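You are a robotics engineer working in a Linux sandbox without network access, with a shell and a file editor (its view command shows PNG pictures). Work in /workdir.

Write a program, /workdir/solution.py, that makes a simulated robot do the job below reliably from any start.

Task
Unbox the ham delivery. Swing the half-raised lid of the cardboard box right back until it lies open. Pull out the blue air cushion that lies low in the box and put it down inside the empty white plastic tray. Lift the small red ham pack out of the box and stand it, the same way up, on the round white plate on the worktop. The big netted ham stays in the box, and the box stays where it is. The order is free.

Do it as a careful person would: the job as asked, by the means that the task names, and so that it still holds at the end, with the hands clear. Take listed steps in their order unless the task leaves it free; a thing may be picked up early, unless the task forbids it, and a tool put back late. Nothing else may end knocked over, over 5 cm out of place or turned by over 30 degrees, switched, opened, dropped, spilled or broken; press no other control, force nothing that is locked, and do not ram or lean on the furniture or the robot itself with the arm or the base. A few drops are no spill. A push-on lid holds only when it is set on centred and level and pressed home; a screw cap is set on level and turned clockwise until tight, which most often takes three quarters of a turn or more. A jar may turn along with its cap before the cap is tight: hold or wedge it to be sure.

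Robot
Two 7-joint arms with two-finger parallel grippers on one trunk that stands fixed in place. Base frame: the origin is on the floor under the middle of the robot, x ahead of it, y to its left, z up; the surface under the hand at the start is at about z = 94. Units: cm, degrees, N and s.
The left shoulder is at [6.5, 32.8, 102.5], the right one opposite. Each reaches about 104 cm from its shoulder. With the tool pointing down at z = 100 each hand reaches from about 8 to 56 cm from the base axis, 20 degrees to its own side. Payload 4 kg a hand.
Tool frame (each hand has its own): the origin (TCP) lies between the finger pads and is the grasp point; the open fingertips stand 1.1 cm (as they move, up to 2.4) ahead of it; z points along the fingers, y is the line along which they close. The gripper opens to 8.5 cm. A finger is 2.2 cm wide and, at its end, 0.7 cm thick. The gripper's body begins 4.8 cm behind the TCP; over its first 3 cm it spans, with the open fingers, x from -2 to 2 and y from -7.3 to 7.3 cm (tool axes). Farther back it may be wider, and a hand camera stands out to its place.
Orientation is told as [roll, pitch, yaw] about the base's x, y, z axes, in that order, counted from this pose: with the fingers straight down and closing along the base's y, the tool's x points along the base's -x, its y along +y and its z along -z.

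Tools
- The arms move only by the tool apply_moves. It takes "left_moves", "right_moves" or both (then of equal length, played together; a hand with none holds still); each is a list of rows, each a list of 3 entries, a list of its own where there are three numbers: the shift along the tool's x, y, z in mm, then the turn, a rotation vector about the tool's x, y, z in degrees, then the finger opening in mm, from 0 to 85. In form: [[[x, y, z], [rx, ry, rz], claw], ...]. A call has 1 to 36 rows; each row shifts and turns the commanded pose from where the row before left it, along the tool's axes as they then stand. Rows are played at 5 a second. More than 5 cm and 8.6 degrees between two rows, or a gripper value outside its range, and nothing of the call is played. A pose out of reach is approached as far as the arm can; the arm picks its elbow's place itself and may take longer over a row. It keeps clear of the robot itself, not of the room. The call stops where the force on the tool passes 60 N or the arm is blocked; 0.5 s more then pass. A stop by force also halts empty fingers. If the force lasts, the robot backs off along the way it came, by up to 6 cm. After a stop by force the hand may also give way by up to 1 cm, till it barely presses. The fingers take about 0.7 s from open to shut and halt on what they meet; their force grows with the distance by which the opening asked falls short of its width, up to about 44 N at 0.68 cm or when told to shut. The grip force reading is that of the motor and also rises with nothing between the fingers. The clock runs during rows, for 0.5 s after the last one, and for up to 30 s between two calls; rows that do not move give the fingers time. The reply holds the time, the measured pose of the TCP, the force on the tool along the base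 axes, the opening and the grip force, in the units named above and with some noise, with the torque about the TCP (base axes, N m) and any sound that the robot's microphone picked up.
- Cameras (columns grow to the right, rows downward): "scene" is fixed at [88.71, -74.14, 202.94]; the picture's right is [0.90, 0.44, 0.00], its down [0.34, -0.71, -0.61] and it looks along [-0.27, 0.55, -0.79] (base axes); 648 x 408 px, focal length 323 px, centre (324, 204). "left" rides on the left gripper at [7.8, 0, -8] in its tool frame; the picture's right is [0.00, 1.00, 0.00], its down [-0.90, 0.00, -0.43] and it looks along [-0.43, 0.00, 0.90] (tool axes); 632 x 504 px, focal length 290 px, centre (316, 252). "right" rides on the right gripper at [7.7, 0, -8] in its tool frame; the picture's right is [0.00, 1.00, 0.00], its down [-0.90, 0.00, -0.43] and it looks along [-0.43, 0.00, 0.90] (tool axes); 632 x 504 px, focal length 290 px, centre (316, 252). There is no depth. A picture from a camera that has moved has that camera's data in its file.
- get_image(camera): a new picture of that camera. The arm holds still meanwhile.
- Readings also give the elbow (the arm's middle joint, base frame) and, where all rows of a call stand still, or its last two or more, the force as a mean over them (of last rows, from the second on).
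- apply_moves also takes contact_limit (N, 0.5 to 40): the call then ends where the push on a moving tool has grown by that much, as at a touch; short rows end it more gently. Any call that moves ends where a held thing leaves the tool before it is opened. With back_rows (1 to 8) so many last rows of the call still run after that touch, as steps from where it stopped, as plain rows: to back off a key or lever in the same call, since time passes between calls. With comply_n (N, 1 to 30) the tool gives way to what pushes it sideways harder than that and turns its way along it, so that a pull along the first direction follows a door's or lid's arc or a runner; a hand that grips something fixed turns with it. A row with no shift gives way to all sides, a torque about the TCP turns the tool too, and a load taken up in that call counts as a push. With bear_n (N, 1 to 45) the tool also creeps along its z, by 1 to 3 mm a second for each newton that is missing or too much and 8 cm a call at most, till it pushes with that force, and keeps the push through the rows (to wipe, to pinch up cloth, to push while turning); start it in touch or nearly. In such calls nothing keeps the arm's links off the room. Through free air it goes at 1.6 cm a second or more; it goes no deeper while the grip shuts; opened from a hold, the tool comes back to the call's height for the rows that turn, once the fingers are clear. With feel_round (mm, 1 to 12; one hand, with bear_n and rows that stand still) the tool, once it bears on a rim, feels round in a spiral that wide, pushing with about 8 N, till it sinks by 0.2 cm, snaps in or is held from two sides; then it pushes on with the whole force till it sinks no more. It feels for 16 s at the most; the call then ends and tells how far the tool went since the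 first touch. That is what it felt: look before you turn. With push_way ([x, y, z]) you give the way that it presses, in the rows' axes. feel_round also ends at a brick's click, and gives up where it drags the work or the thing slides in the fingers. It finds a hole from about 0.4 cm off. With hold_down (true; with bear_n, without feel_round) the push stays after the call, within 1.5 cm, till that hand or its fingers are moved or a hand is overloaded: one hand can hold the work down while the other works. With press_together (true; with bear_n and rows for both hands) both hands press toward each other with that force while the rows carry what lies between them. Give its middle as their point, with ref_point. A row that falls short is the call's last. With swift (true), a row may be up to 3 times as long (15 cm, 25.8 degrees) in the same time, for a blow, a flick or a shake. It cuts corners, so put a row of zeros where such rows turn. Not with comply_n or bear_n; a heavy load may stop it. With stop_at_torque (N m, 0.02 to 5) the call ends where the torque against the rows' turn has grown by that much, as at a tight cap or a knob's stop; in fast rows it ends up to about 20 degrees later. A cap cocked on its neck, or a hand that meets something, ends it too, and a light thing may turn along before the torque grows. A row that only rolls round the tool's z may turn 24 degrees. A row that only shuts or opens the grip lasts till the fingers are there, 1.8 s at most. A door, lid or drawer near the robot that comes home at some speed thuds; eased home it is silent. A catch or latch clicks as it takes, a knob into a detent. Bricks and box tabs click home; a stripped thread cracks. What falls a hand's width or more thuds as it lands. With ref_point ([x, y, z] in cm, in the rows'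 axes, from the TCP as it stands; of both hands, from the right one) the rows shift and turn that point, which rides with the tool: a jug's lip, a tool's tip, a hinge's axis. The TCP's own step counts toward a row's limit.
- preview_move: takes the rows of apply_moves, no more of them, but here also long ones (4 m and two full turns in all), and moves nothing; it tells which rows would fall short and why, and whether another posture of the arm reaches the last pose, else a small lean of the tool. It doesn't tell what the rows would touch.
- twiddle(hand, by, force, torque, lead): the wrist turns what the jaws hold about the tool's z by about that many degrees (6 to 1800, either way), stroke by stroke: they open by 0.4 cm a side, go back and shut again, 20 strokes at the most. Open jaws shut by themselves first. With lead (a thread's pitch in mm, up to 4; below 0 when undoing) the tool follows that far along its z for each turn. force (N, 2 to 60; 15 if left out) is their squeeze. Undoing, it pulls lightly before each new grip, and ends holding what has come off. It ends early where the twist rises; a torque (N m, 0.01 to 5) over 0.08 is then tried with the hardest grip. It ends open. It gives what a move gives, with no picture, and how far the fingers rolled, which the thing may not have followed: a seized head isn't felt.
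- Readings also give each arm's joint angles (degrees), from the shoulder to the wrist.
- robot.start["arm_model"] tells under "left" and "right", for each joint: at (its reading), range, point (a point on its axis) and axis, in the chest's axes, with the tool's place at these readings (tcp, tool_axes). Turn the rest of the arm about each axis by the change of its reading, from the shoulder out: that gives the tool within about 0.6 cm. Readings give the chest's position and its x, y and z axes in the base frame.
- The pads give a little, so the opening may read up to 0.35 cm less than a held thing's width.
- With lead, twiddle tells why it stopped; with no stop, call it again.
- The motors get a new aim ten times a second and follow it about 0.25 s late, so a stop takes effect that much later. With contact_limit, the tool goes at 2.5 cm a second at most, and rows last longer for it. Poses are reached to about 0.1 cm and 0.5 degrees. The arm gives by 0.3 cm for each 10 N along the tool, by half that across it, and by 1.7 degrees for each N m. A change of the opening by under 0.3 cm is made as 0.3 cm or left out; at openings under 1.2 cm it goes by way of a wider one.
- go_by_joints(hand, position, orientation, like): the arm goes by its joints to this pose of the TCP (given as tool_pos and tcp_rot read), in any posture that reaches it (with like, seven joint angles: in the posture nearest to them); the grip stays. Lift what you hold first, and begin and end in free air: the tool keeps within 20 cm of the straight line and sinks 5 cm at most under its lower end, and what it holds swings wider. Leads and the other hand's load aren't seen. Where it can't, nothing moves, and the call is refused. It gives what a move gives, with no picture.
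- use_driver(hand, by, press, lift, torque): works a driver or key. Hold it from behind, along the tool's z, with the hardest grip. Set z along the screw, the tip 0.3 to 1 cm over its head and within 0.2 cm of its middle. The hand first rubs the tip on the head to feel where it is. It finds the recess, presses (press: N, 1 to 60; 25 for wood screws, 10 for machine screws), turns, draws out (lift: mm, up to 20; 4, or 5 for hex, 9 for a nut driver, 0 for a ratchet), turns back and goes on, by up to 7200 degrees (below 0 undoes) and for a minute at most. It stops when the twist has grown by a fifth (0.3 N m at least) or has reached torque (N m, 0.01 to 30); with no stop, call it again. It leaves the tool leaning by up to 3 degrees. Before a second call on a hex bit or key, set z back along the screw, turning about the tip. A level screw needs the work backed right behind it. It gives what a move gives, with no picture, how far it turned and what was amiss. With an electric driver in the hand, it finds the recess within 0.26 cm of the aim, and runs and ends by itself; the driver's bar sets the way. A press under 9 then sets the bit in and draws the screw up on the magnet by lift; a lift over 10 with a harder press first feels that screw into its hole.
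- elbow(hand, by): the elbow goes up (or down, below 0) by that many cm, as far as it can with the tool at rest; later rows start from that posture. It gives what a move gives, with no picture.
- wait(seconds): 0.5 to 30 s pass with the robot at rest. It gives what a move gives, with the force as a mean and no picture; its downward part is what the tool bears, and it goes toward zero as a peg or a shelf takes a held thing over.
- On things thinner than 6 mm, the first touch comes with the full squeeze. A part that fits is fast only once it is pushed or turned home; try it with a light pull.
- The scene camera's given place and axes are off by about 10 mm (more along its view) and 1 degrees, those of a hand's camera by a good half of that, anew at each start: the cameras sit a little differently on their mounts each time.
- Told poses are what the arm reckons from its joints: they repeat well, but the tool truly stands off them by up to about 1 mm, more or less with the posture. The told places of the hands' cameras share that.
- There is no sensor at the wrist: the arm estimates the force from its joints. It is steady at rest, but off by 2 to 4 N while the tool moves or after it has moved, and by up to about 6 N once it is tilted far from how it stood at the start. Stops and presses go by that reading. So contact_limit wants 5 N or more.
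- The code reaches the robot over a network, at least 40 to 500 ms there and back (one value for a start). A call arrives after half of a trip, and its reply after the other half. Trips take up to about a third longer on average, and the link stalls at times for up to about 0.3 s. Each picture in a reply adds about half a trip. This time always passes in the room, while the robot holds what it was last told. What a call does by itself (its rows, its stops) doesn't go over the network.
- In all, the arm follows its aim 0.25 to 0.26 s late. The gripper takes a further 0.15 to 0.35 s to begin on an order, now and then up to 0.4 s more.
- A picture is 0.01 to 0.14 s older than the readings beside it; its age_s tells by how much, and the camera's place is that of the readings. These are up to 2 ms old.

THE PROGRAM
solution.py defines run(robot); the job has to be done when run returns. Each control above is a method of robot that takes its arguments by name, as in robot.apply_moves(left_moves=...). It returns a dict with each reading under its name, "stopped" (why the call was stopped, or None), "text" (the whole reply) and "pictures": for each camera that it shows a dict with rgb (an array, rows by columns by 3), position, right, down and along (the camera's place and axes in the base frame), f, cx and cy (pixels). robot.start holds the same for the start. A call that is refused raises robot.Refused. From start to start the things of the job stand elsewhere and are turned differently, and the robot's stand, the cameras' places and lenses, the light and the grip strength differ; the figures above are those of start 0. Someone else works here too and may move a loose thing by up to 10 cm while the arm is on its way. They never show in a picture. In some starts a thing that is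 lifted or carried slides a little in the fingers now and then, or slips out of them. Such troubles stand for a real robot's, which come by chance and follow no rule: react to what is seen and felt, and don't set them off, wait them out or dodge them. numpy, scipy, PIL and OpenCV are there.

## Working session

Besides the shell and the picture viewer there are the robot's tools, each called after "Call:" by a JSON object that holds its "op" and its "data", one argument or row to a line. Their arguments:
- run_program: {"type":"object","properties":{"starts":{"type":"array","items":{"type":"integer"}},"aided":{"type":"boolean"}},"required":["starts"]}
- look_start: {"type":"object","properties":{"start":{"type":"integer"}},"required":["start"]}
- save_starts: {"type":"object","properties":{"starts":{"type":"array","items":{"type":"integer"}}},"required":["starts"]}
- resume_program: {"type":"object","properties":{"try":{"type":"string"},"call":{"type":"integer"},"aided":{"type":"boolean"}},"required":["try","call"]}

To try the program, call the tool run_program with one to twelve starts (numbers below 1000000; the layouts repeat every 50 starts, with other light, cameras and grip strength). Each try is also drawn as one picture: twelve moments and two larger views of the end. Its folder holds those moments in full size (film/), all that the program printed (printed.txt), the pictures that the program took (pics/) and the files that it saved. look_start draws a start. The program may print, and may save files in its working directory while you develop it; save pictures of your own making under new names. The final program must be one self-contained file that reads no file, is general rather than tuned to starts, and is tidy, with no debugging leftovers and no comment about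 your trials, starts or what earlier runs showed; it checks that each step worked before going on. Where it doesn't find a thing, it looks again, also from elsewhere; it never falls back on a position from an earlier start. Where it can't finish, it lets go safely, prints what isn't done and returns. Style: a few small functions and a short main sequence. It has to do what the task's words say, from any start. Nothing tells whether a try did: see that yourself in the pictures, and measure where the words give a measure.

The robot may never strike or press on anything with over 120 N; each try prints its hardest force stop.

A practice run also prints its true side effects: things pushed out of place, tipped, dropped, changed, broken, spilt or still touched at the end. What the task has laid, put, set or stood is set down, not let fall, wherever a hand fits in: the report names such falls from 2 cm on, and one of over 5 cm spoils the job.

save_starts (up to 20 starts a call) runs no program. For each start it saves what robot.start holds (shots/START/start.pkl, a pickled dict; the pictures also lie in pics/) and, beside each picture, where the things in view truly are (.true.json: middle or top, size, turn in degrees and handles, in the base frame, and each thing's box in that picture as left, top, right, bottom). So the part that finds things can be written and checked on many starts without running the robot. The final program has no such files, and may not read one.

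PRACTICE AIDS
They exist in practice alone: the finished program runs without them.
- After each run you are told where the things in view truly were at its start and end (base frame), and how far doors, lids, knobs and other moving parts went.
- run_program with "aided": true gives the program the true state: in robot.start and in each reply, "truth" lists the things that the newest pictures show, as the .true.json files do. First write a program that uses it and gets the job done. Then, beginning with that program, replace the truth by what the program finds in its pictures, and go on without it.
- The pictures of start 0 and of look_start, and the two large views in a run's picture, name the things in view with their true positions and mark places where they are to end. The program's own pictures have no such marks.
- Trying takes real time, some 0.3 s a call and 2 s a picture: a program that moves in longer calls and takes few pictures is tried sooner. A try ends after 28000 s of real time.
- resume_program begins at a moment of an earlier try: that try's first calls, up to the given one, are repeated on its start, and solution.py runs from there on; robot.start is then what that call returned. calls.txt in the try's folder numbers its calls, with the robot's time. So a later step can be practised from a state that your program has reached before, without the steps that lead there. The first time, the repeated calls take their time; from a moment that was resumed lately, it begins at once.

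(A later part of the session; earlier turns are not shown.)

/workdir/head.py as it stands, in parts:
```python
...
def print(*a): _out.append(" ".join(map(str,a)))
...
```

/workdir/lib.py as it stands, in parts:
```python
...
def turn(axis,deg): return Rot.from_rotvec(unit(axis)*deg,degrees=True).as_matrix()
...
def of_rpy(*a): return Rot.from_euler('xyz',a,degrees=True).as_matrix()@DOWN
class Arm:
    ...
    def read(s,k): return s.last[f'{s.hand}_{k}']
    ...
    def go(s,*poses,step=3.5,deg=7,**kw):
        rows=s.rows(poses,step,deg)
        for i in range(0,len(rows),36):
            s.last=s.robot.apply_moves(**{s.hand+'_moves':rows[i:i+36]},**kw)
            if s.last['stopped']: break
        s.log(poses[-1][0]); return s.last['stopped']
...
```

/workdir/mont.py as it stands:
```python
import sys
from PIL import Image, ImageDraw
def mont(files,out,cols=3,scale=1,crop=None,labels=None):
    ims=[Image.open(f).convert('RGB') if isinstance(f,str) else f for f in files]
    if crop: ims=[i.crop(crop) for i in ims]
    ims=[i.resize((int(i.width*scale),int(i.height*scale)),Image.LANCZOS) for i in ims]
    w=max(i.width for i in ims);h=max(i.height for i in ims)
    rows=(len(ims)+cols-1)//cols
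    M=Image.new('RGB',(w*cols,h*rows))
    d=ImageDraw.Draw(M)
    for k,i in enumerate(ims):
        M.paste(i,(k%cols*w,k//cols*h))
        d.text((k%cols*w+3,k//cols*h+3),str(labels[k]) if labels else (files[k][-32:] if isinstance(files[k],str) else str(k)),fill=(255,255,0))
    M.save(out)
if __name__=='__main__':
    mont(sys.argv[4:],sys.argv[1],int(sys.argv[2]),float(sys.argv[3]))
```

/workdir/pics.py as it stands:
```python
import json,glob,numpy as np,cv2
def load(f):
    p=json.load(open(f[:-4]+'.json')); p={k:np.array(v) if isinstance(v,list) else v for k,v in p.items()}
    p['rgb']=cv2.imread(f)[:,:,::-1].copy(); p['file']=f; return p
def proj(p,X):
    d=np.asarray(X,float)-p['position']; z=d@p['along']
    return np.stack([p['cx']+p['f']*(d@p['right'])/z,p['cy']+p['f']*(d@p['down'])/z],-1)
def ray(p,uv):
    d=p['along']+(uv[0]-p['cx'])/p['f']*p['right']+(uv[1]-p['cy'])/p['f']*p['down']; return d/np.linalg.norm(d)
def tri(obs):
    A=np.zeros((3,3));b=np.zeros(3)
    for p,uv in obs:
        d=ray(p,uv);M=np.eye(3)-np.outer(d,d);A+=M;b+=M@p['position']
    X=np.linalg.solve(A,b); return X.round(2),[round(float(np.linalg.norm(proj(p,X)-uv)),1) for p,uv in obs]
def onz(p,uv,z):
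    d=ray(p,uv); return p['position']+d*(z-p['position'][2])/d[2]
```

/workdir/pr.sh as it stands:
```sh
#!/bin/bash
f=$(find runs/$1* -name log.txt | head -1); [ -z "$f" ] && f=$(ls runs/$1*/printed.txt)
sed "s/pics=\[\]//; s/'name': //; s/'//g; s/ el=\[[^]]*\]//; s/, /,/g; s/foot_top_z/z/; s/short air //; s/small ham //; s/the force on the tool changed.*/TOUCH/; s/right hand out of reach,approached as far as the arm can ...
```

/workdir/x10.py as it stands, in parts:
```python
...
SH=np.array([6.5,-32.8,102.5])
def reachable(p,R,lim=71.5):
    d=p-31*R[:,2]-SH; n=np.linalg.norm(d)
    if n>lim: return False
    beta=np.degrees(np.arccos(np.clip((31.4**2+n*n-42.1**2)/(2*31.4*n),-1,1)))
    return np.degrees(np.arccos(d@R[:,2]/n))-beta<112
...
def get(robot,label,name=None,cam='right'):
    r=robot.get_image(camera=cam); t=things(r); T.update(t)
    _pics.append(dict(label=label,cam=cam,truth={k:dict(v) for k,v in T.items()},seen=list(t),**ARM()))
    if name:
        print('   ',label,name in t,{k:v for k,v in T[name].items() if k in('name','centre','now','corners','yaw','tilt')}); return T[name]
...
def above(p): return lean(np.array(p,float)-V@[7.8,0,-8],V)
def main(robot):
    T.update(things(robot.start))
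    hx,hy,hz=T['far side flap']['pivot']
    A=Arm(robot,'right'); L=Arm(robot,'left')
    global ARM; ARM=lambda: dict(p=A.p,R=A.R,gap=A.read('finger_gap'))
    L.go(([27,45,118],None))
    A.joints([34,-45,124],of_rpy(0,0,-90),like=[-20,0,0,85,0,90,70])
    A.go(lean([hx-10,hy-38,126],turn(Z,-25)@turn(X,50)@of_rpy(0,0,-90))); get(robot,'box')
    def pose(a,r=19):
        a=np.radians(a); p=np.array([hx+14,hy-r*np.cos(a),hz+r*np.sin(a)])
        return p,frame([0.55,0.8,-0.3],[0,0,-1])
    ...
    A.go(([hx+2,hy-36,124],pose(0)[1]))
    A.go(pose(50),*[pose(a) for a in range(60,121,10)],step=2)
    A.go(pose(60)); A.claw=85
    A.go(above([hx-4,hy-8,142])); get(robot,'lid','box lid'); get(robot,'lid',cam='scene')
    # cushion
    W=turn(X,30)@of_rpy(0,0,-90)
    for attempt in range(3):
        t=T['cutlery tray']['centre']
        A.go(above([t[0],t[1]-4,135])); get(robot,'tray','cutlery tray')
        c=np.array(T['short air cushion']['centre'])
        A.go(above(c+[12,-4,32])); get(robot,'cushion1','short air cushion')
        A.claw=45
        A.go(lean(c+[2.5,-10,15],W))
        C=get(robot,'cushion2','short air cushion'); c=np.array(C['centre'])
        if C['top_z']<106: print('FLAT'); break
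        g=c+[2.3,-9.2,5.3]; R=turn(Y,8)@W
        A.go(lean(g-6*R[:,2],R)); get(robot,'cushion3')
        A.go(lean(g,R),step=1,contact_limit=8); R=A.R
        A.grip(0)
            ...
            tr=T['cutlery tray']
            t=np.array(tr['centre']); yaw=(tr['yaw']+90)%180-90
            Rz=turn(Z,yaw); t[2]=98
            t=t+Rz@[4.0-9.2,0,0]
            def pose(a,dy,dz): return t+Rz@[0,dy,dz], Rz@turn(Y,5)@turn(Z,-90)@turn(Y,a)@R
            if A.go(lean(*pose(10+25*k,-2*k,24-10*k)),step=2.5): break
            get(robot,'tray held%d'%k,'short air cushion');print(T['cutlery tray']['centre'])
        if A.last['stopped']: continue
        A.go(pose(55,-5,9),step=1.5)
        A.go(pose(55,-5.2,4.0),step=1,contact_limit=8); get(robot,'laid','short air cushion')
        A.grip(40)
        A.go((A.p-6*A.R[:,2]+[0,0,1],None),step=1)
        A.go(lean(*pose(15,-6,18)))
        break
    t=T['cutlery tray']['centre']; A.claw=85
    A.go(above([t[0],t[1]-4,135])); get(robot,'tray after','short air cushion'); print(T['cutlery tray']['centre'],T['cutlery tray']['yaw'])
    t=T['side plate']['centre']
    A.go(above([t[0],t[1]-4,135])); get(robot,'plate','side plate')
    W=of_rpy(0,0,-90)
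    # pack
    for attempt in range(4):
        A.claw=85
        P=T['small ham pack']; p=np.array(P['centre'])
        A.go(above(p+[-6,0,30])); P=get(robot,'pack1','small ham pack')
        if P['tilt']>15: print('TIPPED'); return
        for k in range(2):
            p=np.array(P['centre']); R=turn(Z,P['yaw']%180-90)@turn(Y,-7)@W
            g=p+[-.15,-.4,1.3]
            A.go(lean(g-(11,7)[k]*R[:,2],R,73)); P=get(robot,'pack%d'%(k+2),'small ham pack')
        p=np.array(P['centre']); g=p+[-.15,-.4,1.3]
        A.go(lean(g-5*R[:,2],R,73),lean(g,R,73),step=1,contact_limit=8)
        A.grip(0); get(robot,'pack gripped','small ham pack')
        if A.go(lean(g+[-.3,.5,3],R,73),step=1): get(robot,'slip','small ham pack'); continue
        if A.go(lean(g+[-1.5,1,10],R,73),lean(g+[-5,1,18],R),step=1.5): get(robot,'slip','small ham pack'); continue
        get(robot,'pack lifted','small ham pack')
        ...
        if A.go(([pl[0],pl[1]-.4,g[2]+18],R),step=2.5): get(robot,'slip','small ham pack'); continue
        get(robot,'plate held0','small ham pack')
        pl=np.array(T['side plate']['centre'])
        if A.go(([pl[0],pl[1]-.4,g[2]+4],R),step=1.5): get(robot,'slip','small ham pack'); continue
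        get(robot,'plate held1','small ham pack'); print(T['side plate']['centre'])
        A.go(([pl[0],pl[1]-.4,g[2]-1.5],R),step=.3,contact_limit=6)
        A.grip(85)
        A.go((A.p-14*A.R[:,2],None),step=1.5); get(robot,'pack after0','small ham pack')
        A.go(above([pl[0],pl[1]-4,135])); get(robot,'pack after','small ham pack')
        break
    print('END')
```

```bash
cd /workdir && ./pr.sh 015 200 | sed 's/ q=\[[^]]*\]//'
```

```text
t=93.8 r p=[71.58,-28.95,102.74] err=0.2 r=[7.0,0.0,-89.7] F=[0.3,0.0,-4.1] gap=6.96/22.6 
    lift True {pack,centre: [71.7,-28.4,101.3],yaw: 90.0,tilt: 0}
   rel [ 0.1  0.6 -1.4]
t=95.1 r p=[71.37,-28.81,104.55] err=0.13 r=[7.0,0.0,-89.7] F=[0.6,-0.6,-3.9] gap=6.96/23.4 
    lift True {pack,centre: [71.5,-28.3,103.1],yaw: 90.0,tilt: 0}
   rel [ 0.1  0.5 -1.5]
t=96.3 r p=[71.35,-28.78,105.88] err=0.07 r=[7.0,0.0,-89.8] F=[0.4,-0.2,-4.3] gap=6.96/22.3 
    lift True {pack,centre: [71.4,-28.3,104.4],yaw: 90.0,tilt: 0}
   rel [ 0.1  0.5 -1.5]
t=98.2 r p=[71.26,-28.57,107.46] err=0.08 r=[7.5,-0.4,-90.2] F=[1.0,0.6,0.8] gap=1.47/1.9 stopped in row 2 (right hand): the held thing left the tool
    lift True {pack,centre: [69.9,-23.3,97.9],yaw: 163.0,tilt: 92}
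   rel [-1.4  5.3 -9.6]
```

```bash
cd /workdir && python3 -c "
import json
P=json.load(open('runs/014_start6/pics.json'))
print(P[-3]['truth']['small ham pack']);print(P[-1]['truth']['small ham pack']); print(P[-1]['truth'].keys()); print(P[-1]['truth']['cardboard box'])
"; d=runs/014_start6/pics; python3 mont.py tmp/a.png 3 1 $d/054_right.png $d/058_right.png $d/062_right.png
```

```text
{'name': 'small ham pack', 'centre': [71.7, -28.6, 100.0], 'size': [8.8, 7.3, 11.2], 'yaw': 90.0, 'tilt': 0, 'foot_top_z': [94.3, 105.6]}
{'name': 'small ham pack', 'centre': [69.5, -22.4, 97.9], 'size': [8.8, 7.3, 11.2], 'yaw': 169.0, 'tilt': 92, 'foot_top_z': [92.3, 103.4]}
dict_keys(['box lid', 'small ham pack', 'side plate', 'short air cushion', 'cutlery tray', 'far side flap', 'far tuck tab', 'delivery note', 'clear document bag', 'cardboard box', 'netted ham'])
{'name': 'cardboard box', 'centre': [81.8, -18.7, 101.1], 'size': [30.8, 63.4, 14.3], 'yaw': 90.0, 'tilt': 0, 'foot_top_z': [94.0, 108.3]}
```

View /workdir/tmp/a.png

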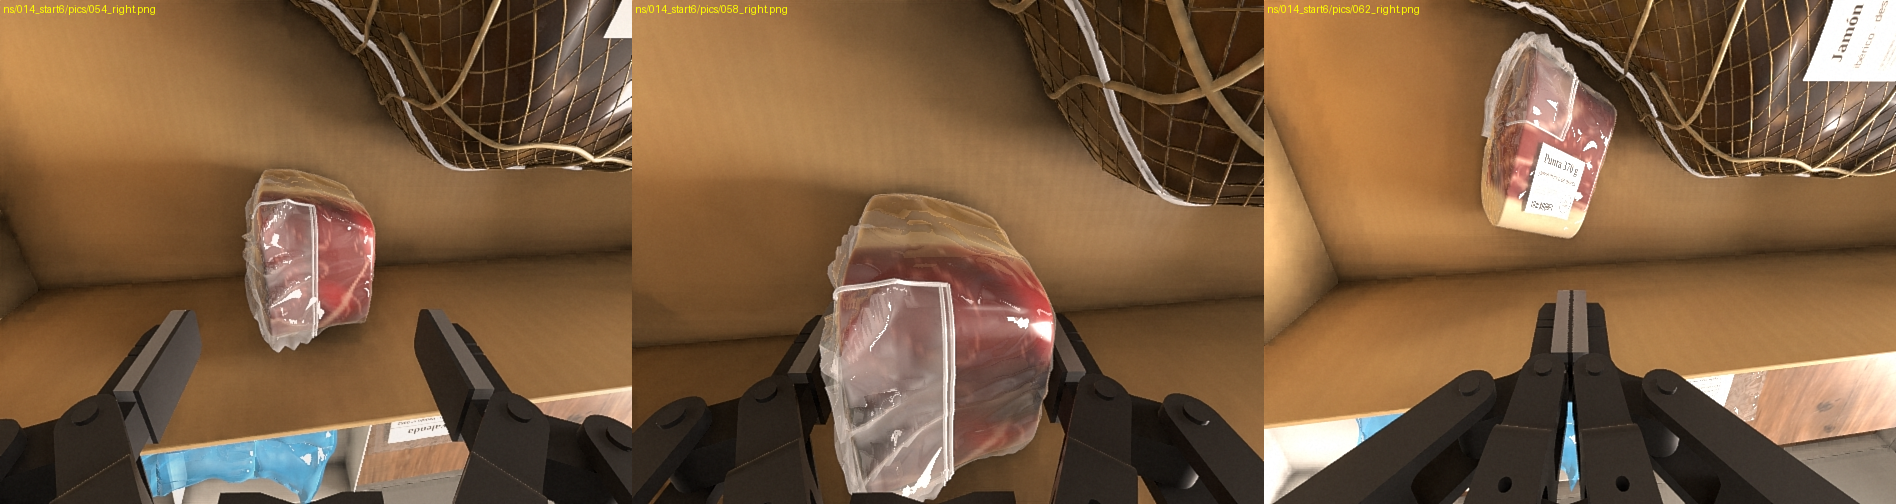

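```bash
cd /workdir && python3 - <<'EOF'
s=open('x10.py').read()
s=s.replace("def main(robot):","""def view(t,d,R=None,lim=70):
    R=V if R is None else R
    t=np.array(t,float); ax=np.cross(t-SH,Z); off=np.array([7.8,0,-8])+d*np.array([-.23,0,.97])
    for a in range(0,60):
        Q=turn(ax,a)@R
        if reachable(t-Q@off,Q,lim): break
    return t-Q@off,Q
V10=turn(X,10)@of_rpy(0,0,-90)
def main(robot):""")
s=s.replace("A.go(above([t[0],t[1]-4,135])); get(robot,'tray","A.go(view(t,38,V10)); get(robot,'tray")
s=s.replace("A.go(above([t[0],t[1]-4,135])); get(robot,'plate'","A.go(view(t,38,V10)); get(robot,'plate'")
s=s.replace("A.go(above([pl[0],pl[1]-4,135]));","A.go(view(pl,38,V10));")
s=s.replace("A.go(above(c+[12,-4,32]));","A.go(view(c,30,turn(Y,20)@V10));")
s=s.replace("A.go(above(p+[-6,0,30]));","A.go(view(p,30,V10));")
s=s.replace("Rz@turn(Y,5)@turn(Z,-90)@turn(Y,a)@R","Rz@turn(Y,5)@turn(Z,-84)@turn(Y,a)@R").replace("pose(55,-5,9)","pose(55,-3.5,9)").replace("pose(55,-5.2,4.0)","pose(55,-3.7,4.0)")
s=s.replace("if P['tilt']>15: print('TIPPED'); return","""if P['tilt']>15:
            for Q in (turn(X,-20)@W,turn(Y,-25)@V10,turn(X,30)@V10,turn(Y,15)@V10): A.go(view(p,27,Q)); get(robot,'lying')
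            print('TIPPED'); return""")
open('x10.py','w').write(s)
EOF
cat lib.py x10.py > solution.py
```

```text
(no output)
```

Call:
{"op": "run_program", "data": {
  "starts": [13,14,15,16,17,18,19,4],
  "aided": true
}}

```text
start 13: the program ran to its end; ended at 118 s after 59 calls; force stops 0; side effects: none; picture: runs/016_start13/film.png
truly, at the start (base frame, cm): box lid middle [81.8, 6.6, 123.2], turned to 70.6 degrees (shut 0.0, open 197.0); small ham pack middle [71.8, -13.6, 100.0], turned 90.0 degrees; side plate middle [36.0, -8.8, 95.0], turned 3.0 degrees; short air cushion middle [55.0, -3.5, 100.1]; cutlery tray middle [51.6, -36.5, 96.0], turned -1.0 degrees; far side flap middle [49.8, 1.3, 120.8], turned to 19.5 degrees (shut 0.0, open 80.0); far tuck tab middle [48.8, -5.8, 139.3], turned to 24.0 degrees (shut 0.0, open 80.0)
truly, at the end (base frame, cm): box lid middle [81.8, 26.6, 103.6], turned to 198.3 degrees (shut 0.0, open 197.0); small ham pack middle [36.1, -9.1, 100.2], turned 87.0 degrees; side plate middle [36.0, -8.8, 95.0], turned 3.0 degrees; short air cushion middle [56.0, -34.6, 97.4]; cutlery tray middle [51.6, -36.5, 96.0], turned -1.0 degrees; far tuck tab middle [48.8, 46.8, 103.7], turned to 24.0 degrees (shut 0.0, open 80.0); far side flap middle [49.8, 28.0, 109.3], turned to 19.5 degrees (shut 0.0, open 80.0)
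truly, parts that move: box lid turns from 0 (shut) to 197 (open) degrees: 70.6 at the start, 70.6 to 198.3 on the way, 198.3 at the end; far side flap turns from 0 (shut) to 80 (open) degrees: 19.5 at the start, 19.5 to 19.5 on the way, 19.5 at the end; far tuck tab turns from 0 (shut) to 80 (open) degrees: 24 at the start, 24 to 24 on the way, 24 at the end; front flap turns from 90 (shut) to 21 (open) degrees: 22 at the start, 22 to 22 on the way, 22 at the end

start 14: the program ran to its end; ended at 106 s after 59 calls; force stops 0; side effects: none; picture: runs/016_start14/film.png
truly, at the start (base frame, cm): box lid middle [81.8, -3.4, 123.2], turned to 70.6 degrees (shut 0.0, open 197.0); small ham pack middle [71.8, -23.6, 100.0], turned 90.0 degrees; side plate middle [36.8, -21.9, 95.0], turned 98.0 degrees; short air cushion middle [55.0, -13.5, 100.1]; cutlery tray middle [53.1, -54.2, 96.0], turned -3.0 degrees; far side flap middle [49.8, -8.7, 120.8], turned to 19.5 degrees (shut 0.0, open 80.0); far tuck tab middle [48.8, -15.8, 139.3], turned to 24.0 degrees (shut 0.0, open 80.0)
truly, at the end (base frame, cm): box lid middle [81.8, 16.6, 103.6], turned to 198.3 degrees (shut 0.0, open 197.0); small ham pack middle [36.9, -21.8, 100.2], turned 90.0 degrees; side plate middle [36.8, -21.9, 95.0], turned 98.0 degrees; short air cushion middle [57.7, -53.2, 97.3]; cutlery tray middle [53.1, -54.2, 96.0], turned -3.0 degrees; far tuck tab middle [48.8, 36.8, 103.7], turned to 24.0 degrees (shut 0.0, open 80.0); far side flap middle [49.8, 18.0, 109.3], turned to 19.5 degrees (shut 0.0, open 80.0)
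truly, parts that move: box lid turns from 0 (shut) to 197 (open) degrees: 70.6 at the start, 70.6 to 198.3 on the way, 198.3 at the end; far side flap turns from 0 (shut) to 80 (open) degrees: 19.5 at the start, 19.5 to 19.5 on the way, 19.5 at the end; far tuck tab turns from 0 (shut) to 80 (open) degrees: 24 at the start, 24 to 24 on the way, 24 at the end; front flap turns from 90 (shut) to 21 (open) degrees: 22 at the start, 22 to 22 on the way, 22 at the end

start 15: the program ran to its end; ended at 107 s after 59 calls; force stops 0; side effects: none; picture: runs/016_start15/film.png
truly, at the start (base frame, cm): box lid middle [81.8, -3.4, 123.2], turned to 70.6 degrees (shut 0.0, open 197.0); small ham pack middle [71.8, -23.6, 100.0], turned 90.0 degrees; side plate middle [35.5, -5.5, 95.0], turned -165.0 degrees; short air cushion middle [55.0, -13.5, 100.1]; cutlery tray middle [56.0, -47.0, 96.0], turned -180.0 degrees; far side flap middle [49.8, -8.7, 120.8], turned to 19.5 degrees (shut 0.0, open 80.0); far tuck tab middle [48.8, -15.8, 139.3], turned to 24.0 degrees (shut 0.0, open 80.0)
truly, at the end (base frame, cm): box lid middle [81.8, 16.6, 103.6], turned to 198.3 degrees (shut 0.0, open 197.0); small ham pack middle [35.5, -5.5, 100.2], turned 90.0 degrees; side plate middle [35.5, -5.5, 95.0], turned -165.0 degrees; short air cushion middle [59.5, -45.1, 97.7]; cutlery tray middle [56.0, -47.0, 96.0], turned -180.0 degrees; far tuck tab middle [48.8, 36.8, 103.7], turned to 24.0 degrees (shut 0.0, open 80.0); far side flap middle [49.8, 18.0, 109.3], turned to 19.5 degrees (shut 0.0, open 80.0)
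truly, parts that move: box lid turns from 0 (shut) to 197 (open) degrees: 70.6 at the start, 70.6 to 198.3 on the way, 198.3 at the end; far side flap turns from 0 (shut) to 80 (open) degrees: 19.5 at the start, 19.5 to 19.5 on the way, 19.5 at the end; far tuck tab turns from 0 (shut) to 80 (open) degrees: 24 at the start, 24 to 24 on the way, 24 at the end; front flap turns from 90 (shut) to 21 (open) degrees: 22 at the start, 22 to 22 on the way, 22 at the end

start 16: the program ran to its end; ended at 126 s after 59 calls; force stops 0; side effects: none; picture: runs/016_start16/film.png
truly, at the start (base frame, cm): box lid middle [86.8, -3.4, 123.2], turned to 70.6 degrees (shut 0.0, open 197.0); small ham pack middle [76.8, -23.6, 100.0], turned 90.0 degrees; side plate middle [40.4, -10.9, 95.0], turned -8.0 degrees; short air cushion middle [60.0, -13.5, 100.1]; cutlery tray middle [47.2, -45.5, 96.0], turned -5.0 degrees; far side flap middle [54.8, -8.7, 120.8], turned to 19.5 degrees (shut 0.0, open 80.0); far tuck tab middle [53.8, -15.8, 139.3], turned to 24.0 degrees (shut 0.0, open 80.0)
truly, at the end (base frame, cm): box lid middle [86.8, 16.6, 103.6], turned to 198.3 degrees (shut 0.0, open 197.0); small ham pack middle [40.4, -10.8, 100.2], turned 90.0 degrees; side plate middle [40.4, -10.9, 95.0], turned -8.0 degrees; short air cushion middle [51.8, -44.7, 97.3]; cutlery tray middle [47.2, -45.5, 96.0], turned -5.0 degrees; far tuck tab middle [53.8, 36.8, 103.7], turned to 24.0 degrees (shut 0.0, open 80.0); far side flap middle [54.8, 18.0, 109.3], turned to 19.5 degrees (shut 0.0, open 80.0)
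truly, parts that move: box lid turns from 0 (shut) to 197 (open) degrees: 70.6 at the start, 70.6 to 198.3 on the way, 198.3 at the end; far side flap turns from 0 (shut) to 80 (open) degrees: 19.5 at the start, 19.5 to 19.5 on the way, 19.5 at the end; far tuck tab turns from 0 (shut) to 80 (open) degrees: 24 at the start, 24 to 24 on the way, 24 at the end; front flap turns from 90 (shut) to 21 (open) degrees: 22 at the start, 22 to 22 on the way, 22 at the end

start 17: the program ran to its end; ended at 119 s after 71 calls; force stops 0; side effects: none; picture: runs/016_start17/film.png
truly, at the start (base frame, cm): box lid middle [81.8, 1.6, 123.2], turned to 70.6 degrees (shut 0.0, open 197.0); small ham pack middle [71.8, -18.6, 100.0], turned 90.0 degrees; side plate middle [39.0, -16.4, 95.0], turned -90.0 degrees; short air cushion middle [55.0, -8.5, 100.1]; cutlery tray middle [56.5, -44.9, 96.0], turned 0.0 degrees; far side flap middle [49.8, -3.7, 120.8], turned to 19.5 degrees (shut 0.0, open 80.0); far tuck tab middle [48.8, -10.8, 139.3], turned to 24.0 degrees (shut 0.0, open 80.0)
truly, at the end (base frame, cm): box lid middle [81.8, 21.6, 103.6], turned to 198.3 degrees (shut 0.0, open 197.0); small ham pack middle [39.1, -17.8, 100.2], turned 85.0 degrees; side plate middle [39.0, -16.4, 95.0], turned -90.0 degrees; short air cushion middle [61.0, -43.7, 97.3]; cutlery tray middle [56.5, -44.9, 96.0], turned 0.0 degrees; far tuck tab middle [48.8, 41.8, 103.7], turned to 24.0 degrees (shut 0.0, open 80.0); far side flap middle [49.8, 23.0, 109.3], turned to 19.5 degrees (shut 0.0, open 80.0)
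truly, parts that move: box lid turns from 0 (shut) to 197 (open) degrees: 70.6 at the start, 70.6 to 199.8 on the way, 198.3 at the end; far side flap turns from 0 (shut) to 80 (open) degrees: 19.5 at the start, 19.5 to 19.5 on the way, 19.5 at the end; far tuck tab turns from 0 (shut) to 80 (open) degrees: 24 at the start, 24 to 24 on the way, 24 at the end; front flap turns from 90 (shut) to 21 (open) degrees: 22 at the start, 22 to 22 on the way, 22 at the end

start 18: the program ran to its end; ended at 108 s after 59 calls; force stops 0; side effects: none; picture: runs/016_start18/film.png
truly, at the start (base frame, cm): box lid middle [81.8, -3.4, 123.2], turned to 70.6 degrees (shut 0.0, open 197.0); small ham pack middle [71.8, -23.6, 100.0], turned 90.0 degrees; side plate middle [38.1, -20.6, 95.0], turned -1.0 degrees; short air cushion middle [55.0, -13.5, 100.1]; cutlery tray middle [51.3, -47.1, 96.0], turned -2.0 degrees; far side flap middle [49.8, -8.7, 120.8], turned to 19.5 degrees (shut 0.0, open 80.0); far tuck tab middle [48.8, -15.8, 139.3], turned to 24.0 degrees (shut 0.0, open 80.0)
truly, at the end (base frame, cm): box lid middle [81.8, 16.6, 103.6], turned to 198.3 degrees (shut 0.0, open 197.0); small ham pack middle [38.3, -20.5, 100.2], turned 89.0 degrees; side plate middle [38.1, -20.6, 95.0], turned -1.0 degrees; short air cushion middle [55.8, -46.1, 97.3]; cutlery tray middle [51.3, -47.1, 96.0], turned -2.0 degrees; far tuck tab middle [48.8, 36.8, 103.7], turned to 24.0 degrees (shut 0.0, open 80.0); far side flap middle [49.8, 18.0, 109.3], turned to 19.5 degrees (shut 0.0, open 80.0)
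truly, parts that move: box lid turns from 0 (shut) to 197 (open) degrees: 70.6 at the start, 70.6 to 198.3 on the way, 198.3 at the end; far side flap turns from 0 (shut) to 80 (open) degrees: 19.5 at the start, 19.5 to 19.5 on the way, 19.5 at the end; far tuck tab turns from 0 (shut) to 80 (open) degrees: 24 at the start, 24 to 24 on the way, 24 at the end; front flap turns from 90 (shut) to 21 (open) degrees: 22 at the start, 22 to 22 on the way, 22 at the end

start 19: the program ran to its end; ended at 134 s after 59 calls; force stops 0; side effects: none; picture: runs/016_start19/film.png
truly, at the start (base frame, cm): box lid middle [81.8, -3.4, 123.2], turned to 70.6 degrees (shut 0.0, open 197.0); small ham pack middle [71.8, -23.6, 100.0], turned 90.0 degrees; side plate middle [38.4, -2.8, 95.0], turned 90.0 degrees; short air cushion middle [55.0, -13.5, 100.1]; cutlery tray middle [48.7, -51.1, 96.0], turned -10.0 degrees; far side flap middle [49.8, -8.7, 120.8], turned to 19.5 degrees (shut 0.0, open 80.0); far tuck tab middle [48.8, -15.8, 139.3], turned to 24.0 degrees (shut 0.0, open 80.0)
truly, at the end (base frame, cm): box lid middle [81.8, 16.6, 103.6], turned to 198.3 degrees (shut 0.0, open 197.0); small ham pack middle [38.4, -2.7, 100.2], turned 91.0 degrees; side plate middle [38.4, -2.8, 95.0], turned 90.0 degrees; short air cushion middle [53.4, -50.6, 97.3]; cutlery tray middle [48.7, -51.1, 96.0], turned -11.0 degrees; far tuck tab middle [48.8, 36.8, 103.7], turned to 24.0 degrees (shut 0.0, open 80.0); far side flap middle [49.8, 18.0, 109.3], turned to 19.5 degrees (shut 0.0, open 80.0)
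truly, parts that move: box lid turns from 0 (shut) to 197 (open) degrees: 70.6 at the start, 70.6 to 198.3 on the way, 198.3 at the end; far side flap turns from 0 (shut) to 80 (open) degrees: 19.5 at the start, 19.5 to 19.5 on the way, 19.5 at the end; far tuck tab turns from 0 (shut) to 80 (open) degrees: 24 at the start, 24 to 24 on the way, 24 at the end; front flap turns from 90 (shut) to 21 (open) degrees: 22 at the start, 22 to 22 on the way, 22 at the end

start 4: the program ran to its end; ended at 116 s after 59 calls; force stops 0; side effects: none; picture: runs/016_start4/film.png
truly, at the start (base frame, cm): box lid middle [81.8, -3.4, 123.2], turned to 70.6 degrees (shut 0.0, open 197.0); small ham pack middle [71.8, -23.6, 100.0], turned 90.0 degrees; side plate middle [38.5, -15.0, 95.0], turned 90.0 degrees; short air cushion middle [55.0, -13.5, 100.1]; cutlery tray middle [50.1, -54.1, 96.0], turned -177.0 degrees; far side flap middle [49.8, -8.7, 120.8], turned to 19.5 degrees (shut 0.0, open 80.0); far tuck tab middle [48.8, -15.8, 139.3], turned to 24.0 degrees (shut 0.0, open 80.0)
truly, at the end (base frame, cm): box lid middle [81.8, 16.6, 103.6], turned to 198.3 degrees (shut 0.0, open 197.0); small ham pack middle [39.3, -17.0, 100.2], turned 89.0 degrees; side plate middle [38.5, -15.0, 95.0], turned 90.0 degrees; short air cushion middle [54.4, -52.1, 97.3]; cutlery tray middle [50.1, -54.1, 96.0], turned -177.0 degrees; far tuck tab middle [48.8, 36.8, 103.7], turned to 24.0 degrees (shut 0.0, open 80.0); far side flap middle [49.8, 18.0, 109.3], turned to 19.5 degrees (shut 0.0, open 80.0)
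truly, parts that move: box lid turns from 0 (shut) to 197 (open) degrees: 70.6 at the start, 70.6 to 198.3 on the way, 198.3 at the end; far side flap turns from 0 (shut) to 80 (open) degrees: 19.5 at the start, 19.5 to 19.5 on the way, 19.5 at the end; far tuck tab turns from 0 (shut) to 80 (open) degrees: 24 at the start, 24 to 24 on the way, 24 at the end; front flap turns from 90 (shut) to 21 (open) degrees: 22 at the start, 22 to 22 on the way, 22 at the end
```

```bash
cd /workdir && for s in 17 4; do echo == $s; ./pr.sh 016_start$s 200 | sed 's/ q=\[[^]]*\]//' | sed -n '/pack gripped/,$p'; done; grep -c "out of reach" runs/016_*/log.txt; grep -h "cushion held\|pack after0" runs/016_*/log.txt | sed "s/'//g; s/, /,/g" | cut -c1-170 | grep "pack after0"
```

```text
== 17
    pack gripped True {pack,centre: [71.8,-18.6,100.0],yaw: 90.0,tilt: 0}
t=86.1 r p=[71.35,-18.51,104.38] err=0.08 r=[7.2,-0.1,-89.9] F=[0.4,0.6,-4.9] gap=6.99/38.8 
t=87.9 r p=[69.86,-17.98,112.0] err=7.97 r=[8.2,0.5,-89.8] F=[-0.3,1.1,0.0] gap=0.48/1.9 stopped in row 6 (right hand): the held thing left the tool
    slip True {pack,centre: [70.5,-19.4,100.0],yaw: 86.0,tilt: 2}
t=90.2 r p=[65.65,-24.94,119.64] err=0.15 r=[13.9,12.6,-87.3] F=[-1.6,-0.3,-0.8] gap=8.49/0.0 
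    pack1 True {pack,centre: [70.5,-19.4,100.0],yaw: 86.0,tilt: 2}
t=91.6 r p=[69.01,-19.79,112.32] err=0.13 r=[7.4,-0.1,-94.0] F=[-0.2,0.5,1.7] gap=8.49/0.0 
    pack2 True {pack,centre: [70.5,-19.4,100.0],yaw: 86.0,tilt: 2}
t=92.8 r p=[69.47,-19.62,108.21] err=0.13 r=[6.8,0.0,-93.9] F=[0.6,-0.9,-2.2] gap=8.49/0.2 
    pack3 True {pack,centre: [70.5,-19.4,100.0],yaw: 86.0,tilt: 2}
t=97.1 r p=[70.35,-19.82,101.36] err=0.06 r=[6.8,0.0,-93.8] F=[0.5,1.2,1.0] gap=8.49/0.0 
t=99.1 r p=[70.39,-19.81,101.28] err=None r=[6.8,0.0,-94.2] F=[-1.4,1.3,1.5] gap=6.97/38.4 
    pack gripped True {pack,centre: [70.5,-19.4,100.0],yaw: 85.0,tilt: 2}
t=100.6 r p=[69.96,-19.32,104.34] err=0.1 r=[7.1,0.3,-94.1] F=[1.5,1.5,-3.5] gap=6.97/38.0 
t=103.4 r p=[65.39,-18.77,119.23] err=0.09 r=[12.8,1.5,-93.9] F=[0.6,0.3,-3.3] gap=6.92/34.9 
    pack lifted True {pack,centre: [65.7,-18.6,118.0],yaw: 81.0,tilt: 5}
t=106.3 r p=[38.93,-16.9,119.4] err=0.16 r=[6.9,0.3,-90.0] F=[0.2,1.6,-3.7] gap=6.88/34.6 
    plate held0 True {pack,centre: [39.1,-17.4,117.9],yaw: 85.0,tilt: 4}
t=109.1 r p=[39.11,-16.82,105.24] err=0.13 r=[7.1,-0.1,-90.1] F=[2.2,-0.2,-4.0] gap=6.88/34.6 
    plate held1 True {pack,centre: [39.3,-17.3,103.7],yaw: 85.0,tilt: 5}
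[39.0,-16.4,95.0]
t=112.7 r p=[38.99,-16.88,101.84] err=2.04 r=[7.0,-0.1,-90.0] F=[1.6,0.6,-1.2] gap=6.88/34.4 stopped in row 14 (right hand): TOUCH
t=114.5 r p=[38.99,-16.88,101.84] err=None r=[7.1,-0.1,-90.0] F=[1.8,0.7,1.2] gap=8.49/0.1 
t=117.2 r p=[37.31,-16.87,115.77] err=0.06 r=[7.1,-0.1,-90.0] F=[0.6,0.1,-1.0] gap=8.49/0.0 
    pack after0 True {pack,centre: [39.1,-17.8,100.2],yaw: 85.0,tilt: 0}
t=118.5 r p=[39.03,-20.53,123.52] err=0.08 r=[-0.1,10.1,-90.0] F=[2.4,1.6,-2.8] gap=8.49/0.1 
    pack after True {pack,centre: [39.1,-17.8,100.2],yaw: 85.0,tilt: 0}
END
== 4
    pack gripped True {pack,centre: [71.8,-23.6,100.0],yaw: 90.0,tilt: 0}
t=97.2 r p=[71.34,-23.5,104.6] err=0.3 r=[7.1,-0.3,-90.0] F=[-0.8,0.4,2.3] gap=6.47/39.6 
t=100.2 r p=[66.77,-23.1,119.04] err=0.3 r=[13.4,1.2,-90.0] F=[-1.1,1.0,-4.5] gap=6.44/36.7 
    pack lifted True {pack,centre: [67.6,-23.8,114.4],yaw: 86.0,tilt: 10}
t=103.7 r p=[38.38,-15.47,119.04] err=0.29 r=[7.2,0.3,-89.9] F=[-1.3,0.0,-2.6] gap=6.44/37.1 
    plate held0 True {pack,centre: [38.8,-16.2,114.4],yaw: 87.0,tilt: 9}
t=107.4 r p=[38.59,-15.39,105.35] err=0.1 r=[7.0,-0.4,-89.9] F=[0.1,-0.1,-2.6] gap=6.27/39.9 
    plate held1 True {pack,centre: [39.1,-16.3,100.5],yaw: 87.0,tilt: 10}
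[38.5,-15.0,95.0]
t=109.1 r p=[38.59,-15.41,105.26] err=5.46 r=[7.0,-0.4,-89.9] F=[-0.6,0.1,-1.4] gap=6.27/40.5 stopped in row 3 (right hand): TOUCH
t=111.2 r p=[38.59,-15.41,105.27] err=None r=[7.4,-0.1,-89.9] F=[-0.2,0.1,1.4] gap=8.51/0.0 
t=114.1 r p=[36.87,-15.39,119.16] err=0.08 r=[7.4,0.0,-89.9] F=[-1.3,0.1,0.0] gap=8.51/0.1 
    pack after0 True {pack,centre: [39.3,-17.0,100.2],yaw: 89.0,tilt: 0}
t=115.6 r p=[38.46,-19.0,123.63] err=0.1 r=[-0.1,9.8,-90.2] F=[-1.6,1.3,-0.4] gap=8.51/0.1 
    pack after True {pack,centre: [39.3,-17.0,100.2],yaw: 89.0,tilt: 0}
END
runs/016_start13/log.txt:0
runs/016_start14/log.txt:0
runs/016_start15/log.txt:0
runs/016_start16/log.txt:0
runs/016_start17/log.txt:0
runs/016_start18/log.txt:0
runs/016_start19/log.txt:0
runs/016_start4/log.txt:0
    pack after0 True {name: small ham pack,centre: [36.1,-9.1,100.2],yaw: 87.0,tilt: 0}
    pack after0 True {name: small ham pack,centre: [36.9,-21.8,100.2],yaw: 90.0,tilt: 0}
    pack after0 True {name: small ham pack,centre: [35.5,-5.5,100.2],yaw: 90.0,tilt: 0}
    pack after0 True {name: small ham pack,centre: [40.4,-10.8,100.2],yaw: 90.0,tilt: 0}
    pack after0 True {name: small ham pack,centre: [39.1,-17.8,100.2],yaw: 85.0,tilt: 0}
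    pack after0 True {name: small ham pack,centre: [38.3,-20.5,100.2],yaw: 89.0,tilt: 0}
    pack after0 True {name: small ham pack,centre: [38.4,-2.7,100.2],yaw: 91.0,tilt: 0}
    pack after0 True {name: small ham pack,centre: [39.3,-17.0,100.2],yaw: 89.0,tilt: 0}
```

```bash
cd /workdir && cat > ds.py <<'EOF'
import json,glob,numpy as np,cv2
from pics import *
def runs(pat='runs/01[46]_*'): return sorted(glob.glob(pat))
def shots(run,*labels):
    P=json.load(open(run+'/pics.json')); F=[f for f in sorted(glob.glob(run+'/pics/*.png')) if '/000_' not in f]
    F=F[-len(P):]
    out=[]
    for m,f in zip(P,F):
        if not labels or m['label'] in labels:
            p=load(f); p['meta']=m; p['truth']=m['truth']; p['p']=np.array(m['p']); p['R']=np.array(m['R']); out.append(p)
    return out
EOF
python3 - <<'EOF'
from ds import *
from mont import mont
from PIL import Image
ims=[]
for r in runs()[:9]:
    p=shots(r,'pack3')[0]; im=cv2.resize(p['rgb'],None,fx=2,fy=2,interpolation=cv2.INTER_CUBIC)
    print(r,p['f'],p['cx'],p['cy'],p['rgb'].shape,(p['R'].T@(p['position']-p['p'])).round(2),(p['R'].T@p['along']).round(3),p['meta']['gap'])
    for s in(-1,1):
        B=np.array([[1.1,4.25,1.1],[-1.1,4.25,1.1],[-1.1,4.25,-2.6],[1.1,4.25,-2.6],[1.1,4.25,1.1],[1.1,4.95,1.1],[1.1,4.95,-2.6]])*[1,s,1]
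        uv=(proj(p,p['p']+B@p['R'].T))*2
        cv2.polylines(im,[np.int32(uv*16)],False,(0,255,0),1,cv2.LINE_AA,4)
    ims.append(Image.fromarray(im[520:940,160:1110]))
mont(ims[:8],'tmp/a.png',2,1)
EOF
```

```text
runs/014_start6 290.2 316.0 252.0 (504, 632, 3) [ 7.61  0.02 -7.95] [-0.43  -0.001  0.903] 8.51
runs/016_start13 290.2 316.0 252.0 (504, 632, 3) [ 7.75  0.03 -7.95] [-0.43   0.001  0.903] 8.52
runs/016_start14 290.2 316.0 252.0 (504, 632, 3) [ 7.63  0.05 -7.9 ] [-0.43  -0.     0.903] 8.51
runs/016_start15 290.2 316.0 252.0 (504, 632, 3) [ 7.64 -0.02 -7.96] [-0.431 -0.     0.902] 8.51
runs/016_start16 290.2 316.0 252.0 (504, 632, 3) [ 7.72  0.02 -7.9 ] [-0.43   0.002  0.903] 8.5
runs/016_start17 290.2 316.0 252.0 (504, 632, 3) [ 7.67 -0.07 -7.92] [-0.429  0.     0.903] 8.51
runs/016_start18 290.2 316.0 252.0 (504, 632, 3) [ 7.65  0.01 -7.82] [-0.431 -0.001  0.902] 8.51
runs/016_start19 290.2 316.0 252.0 (504, 632, 3) [ 7.72 -0.06 -7.96] [-0.429  0.001  0.903] 8.51
runs/016_start4 290.2 316.0 252.0 (504, 632, 3) [ 7.64 -0.   -7.91] [-0.429  0.     0.903] 8.48
```

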